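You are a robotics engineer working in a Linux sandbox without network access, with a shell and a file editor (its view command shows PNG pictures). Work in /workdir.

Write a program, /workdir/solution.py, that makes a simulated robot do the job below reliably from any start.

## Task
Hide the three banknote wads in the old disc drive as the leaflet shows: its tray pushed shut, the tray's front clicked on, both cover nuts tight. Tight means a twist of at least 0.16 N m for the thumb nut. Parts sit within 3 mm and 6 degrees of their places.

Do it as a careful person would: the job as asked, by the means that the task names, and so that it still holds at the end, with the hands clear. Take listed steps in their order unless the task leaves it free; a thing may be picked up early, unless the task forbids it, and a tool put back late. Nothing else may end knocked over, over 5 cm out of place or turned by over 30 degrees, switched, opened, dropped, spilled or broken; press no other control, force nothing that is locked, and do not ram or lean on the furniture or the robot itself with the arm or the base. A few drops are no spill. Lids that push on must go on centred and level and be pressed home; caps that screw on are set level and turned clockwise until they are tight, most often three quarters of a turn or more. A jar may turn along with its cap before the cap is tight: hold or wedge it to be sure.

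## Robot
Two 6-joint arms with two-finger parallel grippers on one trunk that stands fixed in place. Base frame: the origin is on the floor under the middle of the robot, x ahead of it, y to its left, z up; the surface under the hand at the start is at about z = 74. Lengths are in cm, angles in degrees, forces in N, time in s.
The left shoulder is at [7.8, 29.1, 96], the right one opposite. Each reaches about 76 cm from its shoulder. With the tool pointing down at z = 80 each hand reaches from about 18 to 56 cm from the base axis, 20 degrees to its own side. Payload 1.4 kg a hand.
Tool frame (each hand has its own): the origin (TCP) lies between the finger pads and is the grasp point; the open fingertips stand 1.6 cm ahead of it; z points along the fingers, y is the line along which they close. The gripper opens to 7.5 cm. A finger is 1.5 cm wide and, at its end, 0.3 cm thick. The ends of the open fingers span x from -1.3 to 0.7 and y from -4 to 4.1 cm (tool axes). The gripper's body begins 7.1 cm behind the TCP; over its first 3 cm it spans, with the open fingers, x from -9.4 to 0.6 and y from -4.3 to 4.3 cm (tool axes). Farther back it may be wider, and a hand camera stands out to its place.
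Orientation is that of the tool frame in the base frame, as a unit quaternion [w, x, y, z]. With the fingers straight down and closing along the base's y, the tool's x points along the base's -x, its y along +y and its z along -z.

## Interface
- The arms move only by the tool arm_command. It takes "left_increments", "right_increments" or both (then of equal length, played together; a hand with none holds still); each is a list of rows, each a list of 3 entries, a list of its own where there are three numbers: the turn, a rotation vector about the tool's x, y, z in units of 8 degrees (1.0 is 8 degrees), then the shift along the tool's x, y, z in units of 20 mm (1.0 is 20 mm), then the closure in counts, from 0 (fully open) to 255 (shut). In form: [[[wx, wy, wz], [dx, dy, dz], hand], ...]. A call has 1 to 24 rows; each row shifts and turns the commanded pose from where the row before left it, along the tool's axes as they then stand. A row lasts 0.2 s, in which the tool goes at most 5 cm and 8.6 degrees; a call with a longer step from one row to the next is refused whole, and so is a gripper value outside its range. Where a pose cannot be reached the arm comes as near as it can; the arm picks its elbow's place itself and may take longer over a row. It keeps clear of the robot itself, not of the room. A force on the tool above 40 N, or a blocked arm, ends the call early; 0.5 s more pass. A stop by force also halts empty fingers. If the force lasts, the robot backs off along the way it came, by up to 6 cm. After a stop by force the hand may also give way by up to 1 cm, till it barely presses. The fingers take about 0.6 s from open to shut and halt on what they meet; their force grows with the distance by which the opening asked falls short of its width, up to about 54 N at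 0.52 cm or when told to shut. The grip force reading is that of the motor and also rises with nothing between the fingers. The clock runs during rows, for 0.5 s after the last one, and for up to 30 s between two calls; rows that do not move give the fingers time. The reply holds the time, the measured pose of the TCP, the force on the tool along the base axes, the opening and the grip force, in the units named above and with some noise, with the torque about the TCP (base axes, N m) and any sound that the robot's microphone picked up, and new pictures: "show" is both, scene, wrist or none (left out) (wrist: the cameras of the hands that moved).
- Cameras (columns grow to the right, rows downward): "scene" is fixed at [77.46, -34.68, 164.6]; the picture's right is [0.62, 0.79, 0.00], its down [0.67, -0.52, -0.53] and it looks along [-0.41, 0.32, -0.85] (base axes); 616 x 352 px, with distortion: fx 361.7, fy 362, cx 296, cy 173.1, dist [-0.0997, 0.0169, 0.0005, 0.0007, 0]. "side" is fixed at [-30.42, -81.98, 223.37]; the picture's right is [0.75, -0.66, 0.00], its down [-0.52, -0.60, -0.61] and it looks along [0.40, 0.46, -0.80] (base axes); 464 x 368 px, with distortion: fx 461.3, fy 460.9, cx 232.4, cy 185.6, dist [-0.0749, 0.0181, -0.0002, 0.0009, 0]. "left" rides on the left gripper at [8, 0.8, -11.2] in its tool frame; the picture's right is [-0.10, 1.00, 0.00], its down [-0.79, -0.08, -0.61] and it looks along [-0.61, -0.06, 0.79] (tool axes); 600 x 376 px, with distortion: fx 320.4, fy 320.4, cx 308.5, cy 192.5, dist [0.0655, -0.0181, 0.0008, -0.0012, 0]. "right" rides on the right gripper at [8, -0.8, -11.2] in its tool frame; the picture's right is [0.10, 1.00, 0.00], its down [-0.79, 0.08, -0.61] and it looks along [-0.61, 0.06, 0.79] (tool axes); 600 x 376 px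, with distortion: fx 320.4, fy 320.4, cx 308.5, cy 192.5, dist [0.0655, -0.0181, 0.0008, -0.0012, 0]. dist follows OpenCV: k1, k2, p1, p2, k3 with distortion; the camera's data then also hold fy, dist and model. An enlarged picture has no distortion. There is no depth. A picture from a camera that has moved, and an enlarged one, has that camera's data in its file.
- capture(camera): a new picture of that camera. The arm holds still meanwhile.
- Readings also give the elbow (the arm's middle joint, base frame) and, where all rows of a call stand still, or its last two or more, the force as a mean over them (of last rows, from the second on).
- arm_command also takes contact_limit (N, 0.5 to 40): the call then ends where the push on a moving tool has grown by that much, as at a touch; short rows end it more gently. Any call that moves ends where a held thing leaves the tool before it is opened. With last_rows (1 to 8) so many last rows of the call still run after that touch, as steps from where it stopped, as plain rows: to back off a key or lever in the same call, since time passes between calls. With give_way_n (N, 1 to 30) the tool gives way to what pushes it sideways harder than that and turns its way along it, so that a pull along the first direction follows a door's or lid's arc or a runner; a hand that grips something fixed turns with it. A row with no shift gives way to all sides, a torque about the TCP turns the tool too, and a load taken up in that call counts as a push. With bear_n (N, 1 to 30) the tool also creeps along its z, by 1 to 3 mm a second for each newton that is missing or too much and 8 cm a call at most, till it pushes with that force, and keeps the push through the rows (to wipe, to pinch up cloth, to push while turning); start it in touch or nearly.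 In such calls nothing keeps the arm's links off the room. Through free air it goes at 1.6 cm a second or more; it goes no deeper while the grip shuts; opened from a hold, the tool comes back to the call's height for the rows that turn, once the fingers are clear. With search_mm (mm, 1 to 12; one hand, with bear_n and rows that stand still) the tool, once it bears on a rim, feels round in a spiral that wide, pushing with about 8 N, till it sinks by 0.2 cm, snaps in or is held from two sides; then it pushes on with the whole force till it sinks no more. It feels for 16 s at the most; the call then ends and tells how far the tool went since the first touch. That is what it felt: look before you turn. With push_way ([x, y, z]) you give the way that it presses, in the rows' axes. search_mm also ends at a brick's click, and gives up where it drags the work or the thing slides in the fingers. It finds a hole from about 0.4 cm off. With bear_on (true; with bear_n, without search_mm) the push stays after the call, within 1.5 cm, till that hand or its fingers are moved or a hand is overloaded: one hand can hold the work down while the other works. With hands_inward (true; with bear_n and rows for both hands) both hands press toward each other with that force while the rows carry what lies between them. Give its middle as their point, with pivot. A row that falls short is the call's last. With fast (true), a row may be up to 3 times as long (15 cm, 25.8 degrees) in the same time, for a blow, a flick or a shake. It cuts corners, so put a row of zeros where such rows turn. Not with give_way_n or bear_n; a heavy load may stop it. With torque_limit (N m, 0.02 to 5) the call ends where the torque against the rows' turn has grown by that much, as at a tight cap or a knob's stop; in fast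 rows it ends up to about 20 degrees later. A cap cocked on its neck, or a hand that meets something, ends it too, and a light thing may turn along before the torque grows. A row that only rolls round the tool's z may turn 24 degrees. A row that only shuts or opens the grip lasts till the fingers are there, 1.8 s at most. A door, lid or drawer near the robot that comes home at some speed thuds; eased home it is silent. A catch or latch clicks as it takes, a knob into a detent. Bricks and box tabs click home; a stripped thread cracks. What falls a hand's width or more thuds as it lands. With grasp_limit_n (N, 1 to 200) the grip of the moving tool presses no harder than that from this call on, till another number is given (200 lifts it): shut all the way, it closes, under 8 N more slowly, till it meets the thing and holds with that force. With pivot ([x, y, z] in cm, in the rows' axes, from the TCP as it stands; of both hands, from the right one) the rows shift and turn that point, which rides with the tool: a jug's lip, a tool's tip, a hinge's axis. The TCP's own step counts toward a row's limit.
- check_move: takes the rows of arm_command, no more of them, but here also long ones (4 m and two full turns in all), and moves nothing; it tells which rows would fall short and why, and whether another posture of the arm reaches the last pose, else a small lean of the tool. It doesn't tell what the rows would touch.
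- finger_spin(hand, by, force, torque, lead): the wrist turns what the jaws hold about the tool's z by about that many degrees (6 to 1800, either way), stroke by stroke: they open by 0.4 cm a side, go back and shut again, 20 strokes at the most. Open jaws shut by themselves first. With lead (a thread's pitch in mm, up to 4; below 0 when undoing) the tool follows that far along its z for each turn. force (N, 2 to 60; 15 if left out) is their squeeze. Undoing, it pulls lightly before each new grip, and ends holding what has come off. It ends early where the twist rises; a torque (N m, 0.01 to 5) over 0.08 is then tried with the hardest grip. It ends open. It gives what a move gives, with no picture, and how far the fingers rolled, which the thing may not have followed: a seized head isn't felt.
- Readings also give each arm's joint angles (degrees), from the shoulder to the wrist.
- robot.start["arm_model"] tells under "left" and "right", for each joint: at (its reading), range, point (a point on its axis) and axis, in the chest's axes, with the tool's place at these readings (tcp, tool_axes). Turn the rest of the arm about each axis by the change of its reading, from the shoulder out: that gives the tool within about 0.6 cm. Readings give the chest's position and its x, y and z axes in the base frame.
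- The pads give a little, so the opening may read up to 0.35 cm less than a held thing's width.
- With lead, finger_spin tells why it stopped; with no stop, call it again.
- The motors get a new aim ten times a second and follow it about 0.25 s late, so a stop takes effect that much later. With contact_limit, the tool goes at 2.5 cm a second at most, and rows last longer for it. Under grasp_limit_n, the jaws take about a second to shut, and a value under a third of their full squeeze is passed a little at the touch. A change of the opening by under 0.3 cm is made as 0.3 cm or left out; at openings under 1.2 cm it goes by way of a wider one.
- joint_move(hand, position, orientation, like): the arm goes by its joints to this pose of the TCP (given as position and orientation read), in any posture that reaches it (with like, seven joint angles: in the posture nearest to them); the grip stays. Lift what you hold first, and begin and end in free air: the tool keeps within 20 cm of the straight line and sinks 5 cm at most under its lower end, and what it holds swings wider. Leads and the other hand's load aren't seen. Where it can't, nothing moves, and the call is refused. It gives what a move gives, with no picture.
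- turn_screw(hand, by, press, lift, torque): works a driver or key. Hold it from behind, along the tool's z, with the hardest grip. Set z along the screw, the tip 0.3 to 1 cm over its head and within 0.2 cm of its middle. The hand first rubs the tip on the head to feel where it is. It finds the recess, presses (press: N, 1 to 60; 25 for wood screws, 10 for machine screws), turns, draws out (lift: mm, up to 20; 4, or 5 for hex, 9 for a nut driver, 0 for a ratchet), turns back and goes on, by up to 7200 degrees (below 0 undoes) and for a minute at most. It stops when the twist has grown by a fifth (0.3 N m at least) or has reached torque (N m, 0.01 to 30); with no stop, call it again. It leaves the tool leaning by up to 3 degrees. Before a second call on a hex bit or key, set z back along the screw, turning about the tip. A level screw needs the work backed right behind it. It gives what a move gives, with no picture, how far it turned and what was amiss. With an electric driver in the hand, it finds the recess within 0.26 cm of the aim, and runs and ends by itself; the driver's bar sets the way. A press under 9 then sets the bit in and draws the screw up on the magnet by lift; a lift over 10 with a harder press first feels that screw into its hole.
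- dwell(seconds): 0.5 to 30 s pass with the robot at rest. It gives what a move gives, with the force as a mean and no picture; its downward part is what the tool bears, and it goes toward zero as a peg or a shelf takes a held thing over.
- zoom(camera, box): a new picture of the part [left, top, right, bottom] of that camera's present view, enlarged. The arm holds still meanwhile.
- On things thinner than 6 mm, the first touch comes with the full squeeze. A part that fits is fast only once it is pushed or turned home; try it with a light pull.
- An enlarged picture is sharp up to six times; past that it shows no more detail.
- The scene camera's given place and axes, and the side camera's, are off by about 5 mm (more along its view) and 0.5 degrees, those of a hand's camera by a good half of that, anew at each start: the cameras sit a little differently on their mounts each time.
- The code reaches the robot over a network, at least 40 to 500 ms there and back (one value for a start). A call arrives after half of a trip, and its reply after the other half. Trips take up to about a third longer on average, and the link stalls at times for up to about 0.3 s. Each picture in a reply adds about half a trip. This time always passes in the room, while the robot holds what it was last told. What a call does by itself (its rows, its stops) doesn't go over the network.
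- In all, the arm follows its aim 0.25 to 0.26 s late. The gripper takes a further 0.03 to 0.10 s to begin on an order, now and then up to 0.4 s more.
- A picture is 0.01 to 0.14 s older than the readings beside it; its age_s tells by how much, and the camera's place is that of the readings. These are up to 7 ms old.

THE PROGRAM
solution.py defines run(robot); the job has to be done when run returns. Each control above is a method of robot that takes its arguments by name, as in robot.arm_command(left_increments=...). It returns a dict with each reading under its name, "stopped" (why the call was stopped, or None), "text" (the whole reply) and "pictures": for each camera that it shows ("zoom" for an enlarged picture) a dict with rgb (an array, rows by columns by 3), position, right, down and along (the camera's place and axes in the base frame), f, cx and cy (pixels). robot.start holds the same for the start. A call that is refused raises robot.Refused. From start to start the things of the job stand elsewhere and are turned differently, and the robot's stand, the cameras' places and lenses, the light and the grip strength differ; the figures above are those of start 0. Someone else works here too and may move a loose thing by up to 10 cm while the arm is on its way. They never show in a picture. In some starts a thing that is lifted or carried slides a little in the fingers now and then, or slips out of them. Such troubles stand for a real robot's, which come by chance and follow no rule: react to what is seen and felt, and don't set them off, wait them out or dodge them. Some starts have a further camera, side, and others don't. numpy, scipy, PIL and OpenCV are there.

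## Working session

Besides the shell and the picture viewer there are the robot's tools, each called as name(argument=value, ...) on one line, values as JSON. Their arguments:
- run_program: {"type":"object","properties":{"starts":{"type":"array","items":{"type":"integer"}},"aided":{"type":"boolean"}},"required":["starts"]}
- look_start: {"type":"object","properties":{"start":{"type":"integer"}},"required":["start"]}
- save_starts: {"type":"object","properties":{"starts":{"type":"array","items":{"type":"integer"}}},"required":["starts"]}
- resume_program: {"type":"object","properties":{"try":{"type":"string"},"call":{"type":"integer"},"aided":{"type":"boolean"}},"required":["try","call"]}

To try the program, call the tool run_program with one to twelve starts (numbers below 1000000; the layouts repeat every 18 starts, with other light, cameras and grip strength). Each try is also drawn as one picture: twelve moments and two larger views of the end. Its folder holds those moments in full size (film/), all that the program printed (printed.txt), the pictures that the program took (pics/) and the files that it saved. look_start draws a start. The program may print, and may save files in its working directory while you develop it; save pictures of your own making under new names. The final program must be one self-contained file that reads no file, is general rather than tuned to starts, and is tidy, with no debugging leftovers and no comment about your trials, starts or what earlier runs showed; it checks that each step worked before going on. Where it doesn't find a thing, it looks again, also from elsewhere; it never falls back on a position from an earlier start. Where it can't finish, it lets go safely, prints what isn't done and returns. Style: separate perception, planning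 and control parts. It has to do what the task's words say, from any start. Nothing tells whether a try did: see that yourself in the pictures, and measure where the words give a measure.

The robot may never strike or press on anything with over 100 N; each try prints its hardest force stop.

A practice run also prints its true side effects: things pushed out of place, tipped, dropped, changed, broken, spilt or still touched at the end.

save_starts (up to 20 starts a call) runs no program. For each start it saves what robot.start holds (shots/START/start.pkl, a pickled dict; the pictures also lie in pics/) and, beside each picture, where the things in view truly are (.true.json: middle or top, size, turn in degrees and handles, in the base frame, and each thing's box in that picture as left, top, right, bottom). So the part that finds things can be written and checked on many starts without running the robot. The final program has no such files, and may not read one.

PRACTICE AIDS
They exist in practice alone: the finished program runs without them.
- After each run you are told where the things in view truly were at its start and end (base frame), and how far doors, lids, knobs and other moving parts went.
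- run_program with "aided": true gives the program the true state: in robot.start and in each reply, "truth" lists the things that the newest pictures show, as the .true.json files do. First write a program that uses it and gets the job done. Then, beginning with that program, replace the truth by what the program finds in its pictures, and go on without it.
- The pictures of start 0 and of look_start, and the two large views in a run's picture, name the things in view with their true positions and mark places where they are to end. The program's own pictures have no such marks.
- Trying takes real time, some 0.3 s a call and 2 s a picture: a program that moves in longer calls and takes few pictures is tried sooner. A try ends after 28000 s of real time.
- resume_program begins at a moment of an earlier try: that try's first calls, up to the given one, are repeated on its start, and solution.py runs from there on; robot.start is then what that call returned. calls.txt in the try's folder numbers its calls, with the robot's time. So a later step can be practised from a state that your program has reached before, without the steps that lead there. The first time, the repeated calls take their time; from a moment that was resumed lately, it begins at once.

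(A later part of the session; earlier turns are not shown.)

```bash
cd /workdir && cat src/a_base.py src/h_arm.py
```

```text
"""Hides three banknote wads in an old disc drive and closes it up, step by step as the leaflet shows.

Parts of this file: geometry, models, perception, planning, control, the job.
Lengths are in cm and angles in degrees. The world frame has its origin on the parts board under the middle of
the drive; y runs from the tray to the studs and z points up.
"""
import itertools

import cv2
import numpy as np
from scipy.spatial import ConvexHull
from scipy.spatial.transform import Rotation


# ======================================================================================================================
# Geometry
# ======================================================================================================================

UP = np.array([0.0, 0.0, 1.0])
DOWN = np.diag([-1.0, 1.0, -1.0])
SIDES = (-1, 1)
CORNERS = list(itertools.product(SIDES, SIDES))


def turn(x=0.0, y=0.0, z=0.0):
    return cv2.Rodrigues(np.radians([x, y, z]).astype(float))[0]


def turn_vector(R):
    return np.degrees(Rotation.from_matrix(R).as_rotvec())


def pose(p=(0, 0, 0), R=None):
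    T = np.eye(4)
    T[:3, 3] = p
    if R is not None:
        T[:3, :3] = R
    return T


def flat_pose(x, y, z, yaw=0.0):
    return pose((x, y, z), turn(z=yaw))


def inverse(T):
    return pose(-T[:3, :3].T @ T[:3, 3], T[:3, :3].T)


def apply(T, points):
    return np.asarray(points, float) @ T[:3, :3].T + T[:3, 3]


def moved(T, twist):
    """T after a small shift and turn along its own axes."""
    return T @ pose(twist[:3], turn(*twist[3:]))


def twist_between(A, B):
    D = inverse(A) @ B
    return np.r_[D[:3, 3], turn_vector(D[:3, :3])]


def shifted(T, by):
    return pose(by) @ T


def raised(T, by):
    return shifted(T, UP * by)


def offset_between(A, B):
    """Shift and turn from A to B along the world's axes."""
    return np.r_[B[:3, 3] - A[:3, 3], turn_vector(B[:3, :3] @ A[:3, :3].T)]


def line(A, B, stride=1.5):
    """Poses on the straight way from A to B, without A."""
    twist = twist_between(A, B)
    count = int(max(np.linalg.norm(twist[:3]), np.linalg.norm(twist[3:]) / 3) / stride) + 1
    return [moved(A, twist * (k + 1) / count) for k in range(count)]


def unit(v):
    return v / np.maximum(np.linalg.norm(v, axis=-1, keepdims=True), 1e-9)


def wrap(angle, period=360.0):
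    return (angle + period / 2) % period - period / 2


def yaw_of(T):
    """Heading of a thing, taken from its y axis."""
    return np.degrees(np.arctan2(-T[0, 1], T[1, 1]))


def tilt_of(T):
    return np.degrees(np.arccos(np.clip(T[2, 2], -1, 1)))


def spread(shift, angle):
    """Covariance of a twist with these standard deviations."""
    return np.diag(np.r_[np.broadcast_to(shift, 3), np.broadcast_to(angle, 3)] ** 2.0)


def adjoint(T):
    """Maps a twist along the axes of T to the same motion along the axes of T's parent."""
    A = np.zeros((6, 6))
    A[:3, :3] = A[3:, 3:] = T[:3, :3]
    A[:3, 3:] = np.radians(np.cross(T[:3, 3], T[:3, :3].T).T)
    return A


def grid(*axes):
    return np.stack(np.meshgrid(*axes, indexing="ij"), -1).reshape(-1, len(axes))


def spiral(number, pitch):
    """The level offset for a try with this number; the tries fill a growing disc evenly."""
    return turn(z=137.5 * number) @ (pitch * np.sqrt(number), 0, 0)


def steps(reach, step):
    count = int(np.ceil(reach / step))
    return np.arange(-count, count + 1) * step

# ======================================================================================================================
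# Control
# ======================================================================================================================

class Mishap(Exception):
    """Something went otherwise than planned; the step is taken up again from what is then seen."""


class Arm:
    """Moves one arm along joint paths and knows where its tool truly is.

    Each joint's aim leads by the joint's friction. Commands are relative, so the aim is only reckoned; what the arm
    falls short by in free air, through drift or a load, goes to correct the reckoning.
    """

    PLAY = np.array([0.36, 0.85, 0.6, 0.37, 0.42, 0.38])
    ONSET = np.array([0.18, 0.05, 0.19, 0.22, 0.13, 0.15])
    EFFORT = np.array([0.24, 0.1, 0.24, 0.09, 0.07, 0.03])
    WEIGHTS = np.array([1, 1, 0.6, 0.14, 0.14, 0.2])
    STIFFNESS = np.radians([80, 80, 80, 40, 10, 10])

    def __init__(self, robot, name, world):
        start = robot.start
        chest = pose(start["chest position"], np.transpose(start["chest axes"]))
        self.robot, self.name = robot, name
        self.kinematics = Kinematics(start["arm_model"][name], chest)
        self.filter = PoseFilter(self.kinematics, inverse(world))
        self.snapped, self.barred = False, []
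        self._read(start)
        self.aim, self.closure = self.joints, 0

    def _read(self, reply):
        w, *vector = reply[self.name + "_orientation"]
        self.read_pose = pose(reply[self.name + "_position"], Rotation.from_quat([*vector, w]).as_matrix())
        self.joints = self.kinematics.solve(self.read_pose)
        self.opening, self.reply = reply[self.name + "_opening"], reply
        self.snapped |= "snap" in str(reply.get("heard"))

    @property
    def lean(self):
        return np.clip((self.aim - self.joints) / self.PLAY, -1, 1)

    @property
    def tool(self):
        return self.filter.tool(self.joints, self.lean)

    def jacobian(self, point=(0, 0, 0)):
        """The motion of a point of the tool, along the world's axes, for one degree of each joint."""
        return adjoint(pose(R=self.tool[:3, :3]) @ pose(-np.array(point))) @ self.kinematics.jacobian(self.joints)

    def send(self, aims, pace=1.0, **options):
        """Commands these joint aims one after the other."""
        if np.min(aims, axis=0)[2] < min(self.kinematics.straight_elbow + 7, self.aim[2] - 1):
            raise self.impasse("the pose is out of reach")
        poses, moving = [self.kinematics.forward(self.aim)], abs(np.subtract(aims, self.aim)).max() > 0.5
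        for aim in np.clip(aims, *(self.kinematics.limits + (0.7, -0.7)).T):
            twist = twist_between(poses[-1], self.kinematics.forward(aim))
            count = int(max(np.linalg.norm(twist[:3]) / 3.5, np.linalg.norm(twist[3:]) / 7) / pace) + 1
            poses += list(self.kinematics.forward(np.linspace(self.aim, aim, count + 1)[1:]))
            self.aim = aim
        twists = [twist_between(a, b) for a, b in zip(poses, poses[1:])]
        rows = [[list(twist[3:] / 8), list(twist[:3] / 2), self.closure] for twist in twists]
        for first in range(0, len(rows), 24):
            self._read(self.robot.arm_command(**{self.name + "_increments": rows[first:first + 24]}, **options))
            stopped, short = self.reply["stopped"], "out of reach" in self.reply["text"]
            if stopped or short:
                self.aim = self.joints
            if stopped or (short and moving):
                raise Mishap(stopped) if stopped else self.impasse("the arm fell short")

    def impasse(self, reason):
        """A mishap that makes later plans keep away from the present posture."""
        self.barred.append(self.joints)
        return Mishap(reason)

    def lead(self, step):
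        """How far ahead of a joint its aim must lie for it to make this step."""
        return self.PLAY * np.tanh(step / self.ONSET)

    def _adapt(self, wanted, most):
        """Takes a share of what the joints are short of off the reckoned aim, more of a large lag. Returns the change."""
        size = np.linalg.norm(self.WEIGHTS * (self.jacobian() @ (wanted - self.joints)))
        change = (self.joints - wanted) * np.clip(size - 0.1, 0.25, most) / max(1.0, size)
        self.aim = self.aim + change
        return change

    def follow(self, tools, pace=1.0, free=True, **options):
        """Goes through these tool poses as far as it reaches; free tells that nothing is touched at their end."""
        postures = self.kinematics.solve(self.kinematics.forward(self.filter.joints(np.array(tools))), bend=12)
        aims, drift = [], 0.0
        for step, posture in zip(np.diff(np.vstack([self.joints, postures]), axis=0), postures):
            drift = 0.5 * drift + step
            aims.append(posture + self.lead(drift))
        self.send(aims, pace, **options)
        if free:
            self._adapt(postures[-1], 0.8)

    def glide(self, target, pace=1.0):
        self.follow(line(self.tool, target, 1.5 * pace), pace)

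    def nudge(self, offset, wrench=np.zeros(6)):
        """A small move along the world's axes with a force (N) and a torque (N m). Returns the posture meant."""
        J = self.jacobian()
        weighted = J * self.WEIGHTS[:, None]
        effort = self.EFFORT * np.exp(-np.linalg.norm(offset * self.WEIGHTS) / 0.4)
        step = np.linalg.solve(weighted.T @ weighted + np.diag(effort ** 2 + 1e-6), weighted.T @ (offset * self.WEIGHTS))
        torques = self.jacobian(PAD_MIDDLE).T @ np.r_[np.degrees(wrench[:3]) / 100, wrench[3:]]
        wanted = self.joints + step
        self.send([wanted + self.lead(step) + torques / self.STIFFNESS])
        return wanted

    @staticmethod
    def aside(offset, radius):
        """How far an offset moves the rim of a thing with this radius sideways."""
        return np.hypot(np.hypot(*offset[:2]), radius * np.radians(offset[5]))

    def settle(self, target, within=0.06, radius=3.0, tries=10):
        """Brings the tool to a nearby pose, as closely as it can in so many tries."""
        if np.linalg.norm(offset_between(self.tool, target)[:2]) > 2:
            self.glide(target, 0.5)
        adapted = np.zeros(6)
        for count in range(11):
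            offset = offset_between(self.tool, target)
            upright = abs(offset[2]) + radius * np.radians(np.hypot(*offset[3:5]))
            if self.aside(offset, radius) < within and upright < 2.2 * within:
                return
            if count >= tries and np.linalg.norm(offset[:3]) < 0.45:
                return
            if np.linalg.norm(offset[:2]) > 2.5:
                break
            offset[2] = max(offset[2], 0.7 * offset[2] - 0.15)
            adapted += self._adapt(self.nudge(offset), 0.25)
        self.aim = self.aim - adapted
        self.relax()
        raise self.impasse("the hand does not get where it should be")

    def lower(self, target, radius, within=0.08):
        """Sinks toward target in short steps, each only while over it, till it is there or blocked.

        Returns the height that is left.
        """
        stalls, side_push = 0, np.zeros(6)
        for count in range(24):
            offset = offset_between(self.tool, target)
            if offset[2] > -0.03 or stalls >= 5:
                break
            over = self.aside(offset, radius) < within * 1.04 ** count
            if stalls:
                side_push[:2] = np.clip(0.7 * side_push[:2] + 6 * offset[:2], -3, 3)
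            offset[2] = max(offset[2] - 0.05, -0.3 if over or stalls else -0.02)
            height = self.tool[2, 3]
            self.nudge(offset, side_push * (stalls > 0))
            if self.tool[2, 3] < height - 0.08:
                stalls = 0
            elif offset[2] < -0.05:
                stalls += 1
        return self.tool[2, 3] - target[2, 3]

    def push(self, target, way, most, stride=0.5):
        """Pushes toward target along a way, harder while nothing yields, up to most newtons or a snap.

        Returns the distance that is left.
        """
        force, way, snapped = 0.0, np.array(way, float), self.snapped
        for _ in range(80):
            offset = offset_between(self.tool, target)
            left = offset[:3] @ way
            if left < 0.03 or force > most or self.snapped != snapped:
                break
            step = min(left, stride)
            offset[:3] -= way * (left - step)
            self.nudge(offset, np.r_[way * force, 0, 0, 0])
            gone = left - offset_between(self.tool, target)[:3] @ way
            force = max(0.0, force + (1.0 + 0.12 * force) * np.clip(1 - gone / step, -1, 1))
        return left

    def bear(self, target, sink, press, torque=0.0):
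        """Steps toward target in all but height, sinking a little, pressing down and twisting clockwise."""
        offset = offset_between(self.tool, target)
        offset[2] = -sink
        self.nudge(offset, np.array([0, 0, -press, 0, 0, -torque]))

    def is_tied(self):
        """Whether what the hand holds stays down under a light pull."""
        start = self.tool
        for pull in (0, 1.5, 2.5, 3):
            self.bear(start, -0.13, -pull)
            if self.tool[2, 3] > start[2, 3] + 0.35:
                return False
        self.relax()
        return True

    def turn_against(self, tools, torque):
        """Goes through these tool poses till the twist against them has grown by torque. Returns whether it did."""
        try:
            self.follow(tools, free=False, torque_limit=torque)
        except Mishap:
            return True
        return self.twist_about(apply(self.tool, PAD_MIDDLE)) > torque + 0.1

    def wring(self, point, enough):
        """Twists clockwise about the vertical through point, harder and harder. Returns the twist that is withstood."""
        start, angle, twists = self.tool, 0.0, [0.0, 0.0]
        for torque in np.minimum(np.arange(0.25, 0.8, 0.03), 0.55):
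            self.bear(flat_pose(*point, angle - 1) @ pose(-point) @ start, 0.02, 2, torque)
            angle = offset_between(start, self.tool)[5]
            twists.append(self.twist_about(point))
            if np.mean(twists[-3:]) > enough or angle < -45:
                break
        return np.mean(twists[-3:])

    def twist_about(self, point):
        """The torque on the tool about the vertical through this point."""
        force, torque = (np.array(self.reply[self.name + kind]) for kind in ("_contact_force", "_wrist_torque"))
        return torque[2] + np.cross(self.tool[:3, 3] - point, self.filter.base[:3, :3] @ force)[2] / 100

    def relax(self):
        self.send([self.joints])

    def open(self, opening):
        self.closure = int(np.clip(round(255 * (1 - opening / WIDEST)), 0, 255))
        self.send([self.aim])

    def shut(self, squeeze):
        self.closure = 255
        self.send([self.aim], grasp_limit_n=squeeze)

    def picture(self):
        """A picture from the hand's camera, with fresh readings. The joints' leads are eased so that none slips later."""
        self.send([self.aim - 0.5 * self.lean * self.PLAY], show="wrist")
        return self.reply["pictures"][self.name]
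```

```bash
cd /workdir && cat src/i_job.py
```

```text
# ======================================================================================================================
# The job
# ======================================================================================================================

class Unfinished(Exception):
    """A step could not be done."""


class Job:
    PARKING = np.array([0.0, -20, 90, 78, 90, 0])
    BOARD_MIDDLE, BOARD_REACH = (-3.5, -3), (20, 42)

    def __init__(self, robot):
        pictures = robot.start["pictures"]
        self.robot, self.scene = robot, Scene(make_parts())
        self.fixed_cameras = [name for name in ("scene", "side") if name in pictures]
        self.world = self.find_board()
        if self.world is None:
            raise Unfinished("the drive is not found")
        self.arms = [Arm(robot, name, self.world) for name in ("left", "right")]
        self.eyes = {arm: Eye(arm, other, self.scene, pictures[arm.name]) for arm, other in (self.arms, self.arms[::-1])}
        self.planner = Planner(self.arms, self.scene)
        self.parked, self.lost = set(), False
        for arm, eye in self.eyes.items():
            eye.look(pictures[arm.name])

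    def steps(self):
        first, second, card, slim, front, cover, near_nut, far_nut = self.scene.parts
        return [("finding the parts", self.survey),
                ("first thick wad into its pocket", lambda: self.seat(first)),
                ("second thick wad into its pocket", lambda: self.seat(second)),
                ("circuit card onto its posts", lambda: self.seat(card)),
                ("tray pushed shut", self.shut_tray),
                ("slim wad into the tray", lambda: self.seat(slim)),
                ("tray front clicked on", lambda: self.click_on(front)),
                ("cover on", lambda: self.seat(cover)),
                ("first nut tight", lambda: self.screw_on(near_nut)),
                ("second nut tight", lambda: self.screw_on(far_nut))]

    def persist(self, step):
        """Does a step, taking it up again after each mishap."""
        for attempt in range(14):
            try:
                if attempt:
                    self.regroup()
                return step()
            except Mishap as mishap:
                print(f"Starting over: {mishap}")
        raise Unfinished("it went wrong again and again")

    def regroup(self):
        """Lifts the hands clear after a mishap and makes sure of where the board is."""
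        for arm in self.arms:
            part = self.load(arm)
            if part and self.has_left(part):
                part.pose, part.grasp, part.missed = arm.tool @ part.pose, None, True
            if self.load(arm) is None and arm.closure == 255 and arm.opening > 0.2:
                arm.open(arm.opening + 1)
            if arm not in self.parked:
                arm.glide(raised(arm.tool, max(0.0, 11 - arm.tool[2, 3])))
        if self.lost:
            self.get_bearings()

    def find_board(self):
        """The world's pose in the base frame as the fixed cameras show it, or None."""
        fits = []
        for camera in self.fixed_cameras * 2:
            fits.append(locate_board(self.robot.capture(camera=camera)["pictures"][camera], self.scene))
            if fits[-1][1] > 0.45:
                break
        world, match = max(fits, key=lambda fit: fit[1])
        return world if match > 0.35 else None

    def get_bearings(self):
        """Finds the board anew, since it may have been pushed."""
        for arm in self.arms:
            self.park(arm)
        world = self.find_board()
        if world is None:
            world = self.world
        for arm in self.arms:
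            arm.filter.follow_board(inverse(self.world) @ world, 0.8, 1.0)
            self.eyes[arm].look(arm.picture())
        self.world, self.lost = world, False

    # Moving and looking

    def look(self, arm):
        part = self.load(arm)
        if part and self.has_left(part):
            raise Mishap(f"the {part.name} has left the fingers")
        if not self.eyes[arm].look(arm.picture()):
            self.lost = True
            raise Mishap("the drive is not seen where it should be")
        return self.eyes[arm].view

    def load(self, arm):
        return next((part for part in self.scene.parts if part.holder is arm), None)

    @staticmethod
    def has_left(part):
        return "left the tool" in (part.holder.reply["stopped"] or "") or part.holder.opening < part.grasp.width - 0.6

    def park(self, arm):
        if arm not in self.parked:
            arm.follow(self.planner.route(arm, arm.filter.tool(self.PARKING), self.load(arm)))
            self.parked.add(arm)

    def travel(self, arm, target, alone=True):
        """Takes an arm to a pose over the board, by default with the other one out of its way."""
        for other in self.arms:
            if other is not arm and alone:
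                self.park(other)
        self.parked.discard(arm)
        arm.follow(self.planner.route(arm, target, self.load(arm)))

    def view_from(self, points, eye, arms=None):
        """Looks at these points from eye with whichever hand suits. Returns the view, or None."""
        arm, tool = self.planner.viewpoint(points, np.array(eye, float), arms)
        if arm is None:
            return None
        self.travel(arm, tool, alone=arms is None)
        if arm.closure:
            arm.open(WIDEST)
        return self.look(arm)

    def view_round(self, x, y, distance, arms=None):
        """Looks at the board round a place."""
        for back in (0.4, 0.7, 1.0):
            eye = (x, y, 0) + unit(np.array([-back, 0, 1])) * distance
            view = self.view_from(grid((x - distance / 6, x + distance / 6), (y - distance / 2, y + distance / 2), [0]), eye, arms)
            if view is not None:
                return [view]
        return []

    def survey(self):
        first, second, card, slim, front, cover, *nuts = self.scene.parts
        views = [eye.view for eye in self.eyes.values() if eye.match >= 0.4]
        for x, last in ((-12, False), (2, False), (-9, True)):
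            for arm, y in zip(self.arms, (19, -22)):
                views += self.view_round(x, y, 36, [arm])
            for part in (cover, card, first, second, slim, front, *nuts):
                if part.pose is None:
                    find(views, part, self.scene, self.BOARD_MIDDLE, self.BOARD_REACH, wary=not last)
            views, missing = [], [part.name for part in self.scene.parts if part.pose is None]
            if not missing:
                break
        else:
            raise Unfinished("not found: " + ", ".join(missing))
        sort_wads(first, second, slim)
        for part in self.scene.parts:
            part.origin = part.pose
        self.scene.stands = [card.stand(), slim.stand()]

    def spot(self, arm, part):
        """Looks for a lying part where it should be, and then round about. Returns whether it was seen."""
        view = self.look(arm)
        if not part.seen:
            part.missed = not find([view], part, self.scene, part.pose[:2, 3], 12, 5.5)
        return part.seen

    def recover(self, part):
        """Looks round the place where a part last was, and then all over the board, from ever new places."""
        last = part.pose[:2, 3]
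        for number in range(3):
            places = grid((-15, -9, -3, 3), (-26, -1, 24)) + spiral(number, 3)[:2]
            places = sorted(places, key=lambda place: np.linalg.norm(place - last))
            views = []
            for (x, y), distance in zip([last, *places], [26] + [32] * len(places)):
                new = self.view_round(x, y, distance)
                if find(new, part, self.scene, (x, y), (14, 21), 5.5):
                    return
                views += new
            if part.shape is FRONT and find(views, part, self.scene, self.BOARD_MIDDLE, self.BOARD_REACH, 5.5, wary=False):
                return
        raise Unfinished(f"the {part.name} was lost from sight")

    def round_up_strays(self):
        """Searches for the waiting parts that have gone from where they lay. Returns whether there were any."""
        strays = [part for part in self.scene.lying()
                  if part.gone and not part.stayed and np.hypot(*(part.pose - part.goal)[:2, 3]) > 1]
        for part in strays:
            part.missed = True
            self.recover(part)
        return bool(strays)

    def trace(self, arm, part):
        """Makes sure of where a part has come to lie after this hand has left it."""
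        self.look(arm)
        if not part.seen:
            self.view_round(*part.pose[:2, 3], 26)
        if not part.seen:
            part.missed = True
            self.recover(part)

    # Picking and putting

    @staticmethod
    def grip(part, grasp, place):
        """Shuts the fingers on a part that is at this place. Returns whether they have it."""
        arm = grasp.arm
        in_hand = inverse(arm.tool) @ place
        arm.shut(part.squeeze)
        if not grasp.fits(arm.opening):
            arm.open(grasp.wide)
            return False
        part.pose = shifted(in_hand, (0, -(in_hand @ grasp.tool)[1, 3], 0))
        part.grasp, part.last_view, part.slid = grasp, None, False
        part.doubt = np.linalg.inv(np.linalg.inv(part.doubt) + np.linalg.inv(part.held_spread(0.3))) + spread(0.04, 0.8)
        return True

    def pick(self, part, grasp):
        """Takes hold of a part. Returns whether the hand has it.

        A part that was missed and then found in the same place is just hard to make out from here, and is taken on trust.
        """
        arm, planned = grasp.arm, part.body().corners()
        on_trust, part.stayed = part.stayed, False

        def still_there():
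            if on_trust:
                self.look(arm)
            elif not self.spot(arm, part):
                return False
            if part.gone or self.round_up_strays():
                return False
            shift = abs(part.body().corners() - planned).max()
            return shift < 0.4 or (shift < 1.5 and grasp.is_free(self.scene, part, part.pose, grasp.wide))

        self.travel(arm, raised(part.pose @ grasp.tool, 6))
        if arm.closure:
            arm.open(WIDEST)
        if not still_there():
            return False
        if not grasp.is_free(self.scene, part, raised(part.pose, 1), WIDEST):
            arm.open(grasp.wide)
        arm.glide(raised(part.pose @ grasp.tool, 2.0))
        if not still_there():
            return False
        arm.open(grasp.wide)
        arm.settle(raised(part.pose @ grasp.tool, 1.8), 0.15)
        arm.glide(raised(part.pose @ grasp.tool, 0.3), 0.5)
        if not still_there():
            return False
        arm.settle(part.pose @ grasp.tool, 0.09, 2.0)
        if not self.grip(part, grasp, part.pose):
            arm.barred.append(arm.joints)
            return False
        arm.glide(raised(arm.tool, 2.5), 0.5)
        self.look(arm)
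        return True

    def release(self, part):
        """Opens the fingers and draws them up."""
        arm, tool, opening = part.holder, part.holder.tool, part.grasp.loose
        part.pose, part.grasp, part.doubt = tool @ part.pose, None, spread(0.15, 1.5)
        arm.open(opening)
        arm.glide(raised(tool, 3), 0.5)

    def set_down(self, part, place):
        """Lays a held part on the board."""
        arm = part.holder
        if place is None:
            raise Unfinished(f"there is no place to lay the {part.name} down")
        self.travel(arm, raised(place, 2) @ inverse(part.pose))
        self.look(arm)
        arm.settle(raised(place, 0.8) @ inverse(part.pose), 0.15, part.radius, 3)
        arm.lower(raised(place, -0.15 - 0.4 * part.slid) @ inverse(part.pose), 0, 0.5)
        self.release(part)
        self.spot(arm, part)

    def fetch(self, part):
        """Gets a part into a hand that can put it in, with stops to change the grasp. Returns its goal."""
        for _ in range(8):
            if part.holder:
                goal = self.planner.goal_in_hand(part)
                if goal is not None:
                    return goal
                self.set_down(part, self.planner.place_aside(part))
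            if part.missed:
                self.recover(part)
            if part.is_on_stud():
                raise Mishap("the nut is on its stud already")
            if part.shape is FRONT and not self.is_upright(part):
                self.turn_over(part)
                continue
            grasp, place, final = self.planner.transfer(part)
            if grasp is None:
                raise Unfinished(f"no hand can bring the {part.name} to its place")
            if self.pick(part, grasp):
                if not final:
                    self.set_down(part, place)
                elif self.planner.still_suits(part, place):
                    return place
        raise Mishap(f"the {part.name} could not be picked up")

    def line_up(self, part, place):
        """Holds a part just over its place. Unless it is nearly there, it is brought in by its whole approach."""
        arm, approach = part.holder, part.approach[-1:]

        def tool(offset):
            if not self.planner.still_suits(part, place):
                raise Mishap(f"the {part.name} has slid in the fingers")
            return shifted(place, offset) @ inverse(part.pose)

        gap = offset_between(arm.tool @ part.pose, shifted(place, approach[0]))
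        if np.hypot(arm.aside(gap, part.radius), gap[2]) > 1.3:
            approach = part.approach
            self.travel(arm, raised(tool(approach[0]), 1))
        for offset in approach:
            self.look(arm)
            arm.settle(tool(offset), 0.15, part.radius, 3)
        for _ in range(3):
            self.look(arm)
            if arm.aside(offset_between(arm.tool, tool(approach[-1])), part.radius) < 0.07:
                break
            arm.settle(tool(approach[-1]), 0.06, part.radius)

    def insert(self, part, place, depth):
        """Lowers a held part into its place, if need be a few times. Returns whether it came within depth of it."""
        arm = part.holder
        for attempt in range(10):
            aim = shifted(place, spiral(attempt, 0.06 + 0.007 * attempt))
            self.line_up(part, aim)
            if arm.lower(raised(aim, -0.1) @ inverse(part.pose), part.radius) - 0.1 < depth:
                return True
            arm.glide(raised(arm.tool, 0.6), 0.5)
        arm.barred.append(arm.joints)
        return False

    @staticmethod
    def is_seated(part, within=0.28):
        if part.holder or part.missed or not part.seen:
            return False
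        return abs(part.body().corners() - apply(part.goals(yaw_of(part.pose))[0], part.shape.corners)).max() < within

    def seat(self, part):
        for _ in range(5):
            place, arm = self.fetch(part), part.holder
            if self.insert(part, place, 0.33 if part.shape is COVER else 0.17):
                self.release(part)
                self.trace(arm, part)
                if self.is_seated(part):
                    return
            else:
                self.set_down(part, self.planner.place_aside(part))
        raise Unfinished(f"the {part.name} does not sit in its place")

    # The tray and its front

    def shut_tray(self):
        for force in (6, 8, 12):
            start, end = (pose((0, y, 2.1)) for y in (-12.3 - self.scene.tray_out, -10.9))
            grasp = self.planner.poke([start, end], (0,))
            arm = grasp.arm
            self.travel(arm, raised(start, 5) @ grasp.tool)
            self.look(arm)
            arm.open(0)
            arm.glide(start @ grasp.tool)
            self.look(arm)
            left = arm.push(end @ grasp.tool, (0, 1, 0), force)
            arm.relax()
            self.scene.tray_out = max(0.0, left - 0.4)
            arm.glide(shifted(arm.tool, (0, -1.5, 0)))
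            arm.glide(raised(arm.tool, 6))
            arm.open(WIDEST)
            self.scene.tray_out, match = find_tray(self.look(arm), self.scene)
            if match > 0.45 and self.scene.tray_out < 0.2:
                return
        raise Unfinished("the tray does not stay shut")

    def inspect(self, front):
        """Looks at the front from its sides to tell which way up it lies."""
        across, fits = turn(z=wrap(yaw_of(front.pose), 180)) @ (-1, 0, 0), []
        for side in (0.8, -0.8, 1.2, -1.2):
            view = self.view_from(front.body().corners(), front.pose[:3, 3] + unit(across * side + UP) * 22)
            if view is not None:
                front.pose = fit_lengthwise(view, front, self.scene, front.pose).pose
                fits.append(fit_any_way_up(view, front, self.scene, front.pose))
                evidence = np.sum([[body.evidence for body in row] for row in fits], axis=0)
                if np.diff(np.sort(evidence))[-1] > 10 and len(fits) > 1:
                    break
        best = max((row[evidence.argmax()] for row in fits), key=lambda body: body.evidence, default=None)
        if best is None or best.match < 0.55:
            front.missed = True
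            raise Mishap("the tray front is not seen where it was")
        front.pose, front.seen, front.inspected = best.pose, True, True
        front.doubt = front.lying_spread(front.pose, 0.25, 0.05, 0.2, 1.5)

    def is_upright(self, front):
        if not front.inspected:
            self.inspect(front)
        return front.rest_at(front.pose) is UPRIGHT

    def turn_over(self, front):
        """Picks the lying front up and passes it to the other hand, which holds it a quarter turn further round."""
        give, take, place = self.planner.turn_over(front)
        if give is None:
            raise Unfinished("the hands cannot stand the tray front up")
        if not self.pick(front, give) or take is None:
            return
        self.travel(give.arm, place @ inverse(front.pose))
        self.look(give.arm)
        place, arm = give.arm.tool @ front.pose, take.arm
        self.travel(arm, place @ take.tool @ pose((0, 0, -10)), alone=False)
        try:
            arm.open(take.wide + 1)
            for back in (5, 2.2):
                self.look(arm)
                arm.glide(place @ take.tool @ pose((0, 0, -back)))
                place = find_in_air(self.look(arm), front, self.scene, place)
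            arm.glide(place @ take.tool, 0.5)
            arm.settle(place @ take.tool, 0.12, 2, 4)
            front.doubt = spread(0.2, 1.5)
            self.grip(front, take, place)
        finally:
            spare = give if front.grasp is take else take
            spare.arm.open(spare.wide + 1)
            spare.arm.glide(spare.arm.tool @ pose((0, 0, -10)), 0.7)
            self.park(spare.arm)
        self.look(front.holder)

    def set_on_pins(self, front):
        place, arm = self.fetch(front), front.holder
        arm.snapped = False
        if self.insert(front, raised(place, 0.35), 0.15):
            self.release(front)
            front.pose = raised(front.goal, CLICK_TRAVEL)
            self.trace(arm, front)
        else:
            self.set_down(front, self.planner.place_aside(front))

    def press_home(self, front):
        top = raised(pose(front.goal[:3, 3]), 0.76)
        grasp = self.planner.poke([top], (0,))
        arm = grasp.arm
        self.travel(arm, raised(top, 2.5) @ grasp.tool)
        arm.open(0)
        self.look(arm)
        arm.settle(raised(top, 1.0) @ grasp.tool, 0.1, 1)
        arm.push(raised(top, -1) @ grasp.tool, -UP, 33, 0.2)
        arm.relax()
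        arm.glide(raised(arm.tool, 4))
        arm.open(WIDEST)
        front.doubt = spread(0.3, 2)
        self.trace(arm, front)

    def click_on(self, front):
        for _ in range(6):
            if not self.is_seated(front, 0.55):
                self.set_on_pins(front)
            elif any(arm.snapped for arm in self.arms):
                return
            else:
                self.press_home(front)
        raise Unfinished("the tray front does not click on")

    # The nuts

    def try_thread(self, nut, place):
        """Sets the held nut on its stud and turns it a little. Returns False if it is sure to be free of the thread."""
        arm, grip = nut.holder, inverse(nut.pose)
        try:
            arm.lower(raised(place, THREAD_LENGTH - 0.1) @ grip, 0, 0.06)
            for angle in np.linspace(0, FIRST_TURN, 8):
                arm.bear(place @ flat_pose(0, 0, 0, angle) @ grip, 0.03, 3)
        except Mishap:
            if self.has_left(nut):
                raise
        try:
            return arm.is_tied()
        except Mishap:
            return True

    def start_thread(self, nut):
        for attempt in range(16):
            place = shifted(self.fetch(nut), spiral(attempt, 0.04))
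            self.line_up(nut, place)
            if self.try_thread(nut, place):
                self.release(nut)
                nut.pose = raised(nut.goal, THREAD_LENGTH)
                return
            if attempt % 4 == 3 or not nut.seen:
                self.set_down(nut, self.planner.place_aside(nut))
        raise Unfinished("the nut does not take its thread")

    def run_down(self, nut):
        """Turns a nut down its stud, stroke by stroke, and tightens it with the hardest grip."""
        grasp, heading, span = self.planner.stroke(nut)
        if grasp is None:
            raise Unfinished("no hand can turn the nut")
        arm, snug = grasp.arm, False

        def tool(angle, lift=0.0):
            return flat_pose(*nut.pose[:3, 3] + UP * lift, heading - angle) @ grasp.tool

        self.travel(arm, tool(0, 2))
        arm.open(grasp.wide)
        self.look(arm)
        arm.settle(tool(0, 1.6), 0.15, 1, 3)
        arm.glide(tool(0), 0.5)
        for _ in range(int(2 * 360 * THREAD_LENGTH / THREAD_PITCH / span)):
            nut.doubt = nut.doubt + spread(0.05, 0.1)
            self.look(arm)
            arm.settle(tool(0), 0.12, 1, 4)
            arm.shut(60 if snug else 30)
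            if not grasp.fits(arm.opening):
                nut.missed = True
                raise Mishap("the nut is not between the fingers")
            tight = snug and arm.wring(nut.pose[:3, 3], TIGHT + 0.2) > TIGHT + 0.11
            snug = not snug and arm.turn_against([tool(angle, -0.15) for angle in np.linspace(0, span, 24)[1:]], 0.15)
            turned = offset_between(arm.tool, tool(0))[5]
            arm.relax()
            arm.open(grasp.wide)
            if tight:
                return arm.glide(raised(arm.tool, 3), 0.5)
            nut.pose = raised(nut.pose, -THREAD_PITCH * turned / 360)
            arm.follow([tool(angle) for angle in np.linspace(turned, 0, int(abs(turned) / 6.5) + 2)[1:]])
        raise Unfinished("the nut does not come tight")

    def screw_on(self, nut):
        if nut.missed:
            self.recover(nut)
        if not nut.is_on_stud():
            self.start_thread(nut)
        self.run_down(nut)

    def clear_hands(self):
        for arm in self.arms:
            part = self.load(arm)
            if part:
                self.set_down(part, self.planner.place_aside(part))
        for arm in self.arms:
            self.park(arm)


def run(robot):
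    try:
        job = Job(robot)
    except (Unfinished, robot.Refused) as trouble:
        print(f"Stopped: {trouble}. Nothing is done.")
        return
    steps_left = job.steps()
    try:
        while steps_left:
            job.persist(steps_left[0][1])
            steps_left.pop(0)
    except Exception as trouble:
        print(f"Stopped: {trouble}. Not done: " + "; ".join(name for name, _ in steps_left))
    try:
        job.persist(job.clear_hands)
    except Exception as trouble:
        print(f"The hands are not clear: {trouble}")
```

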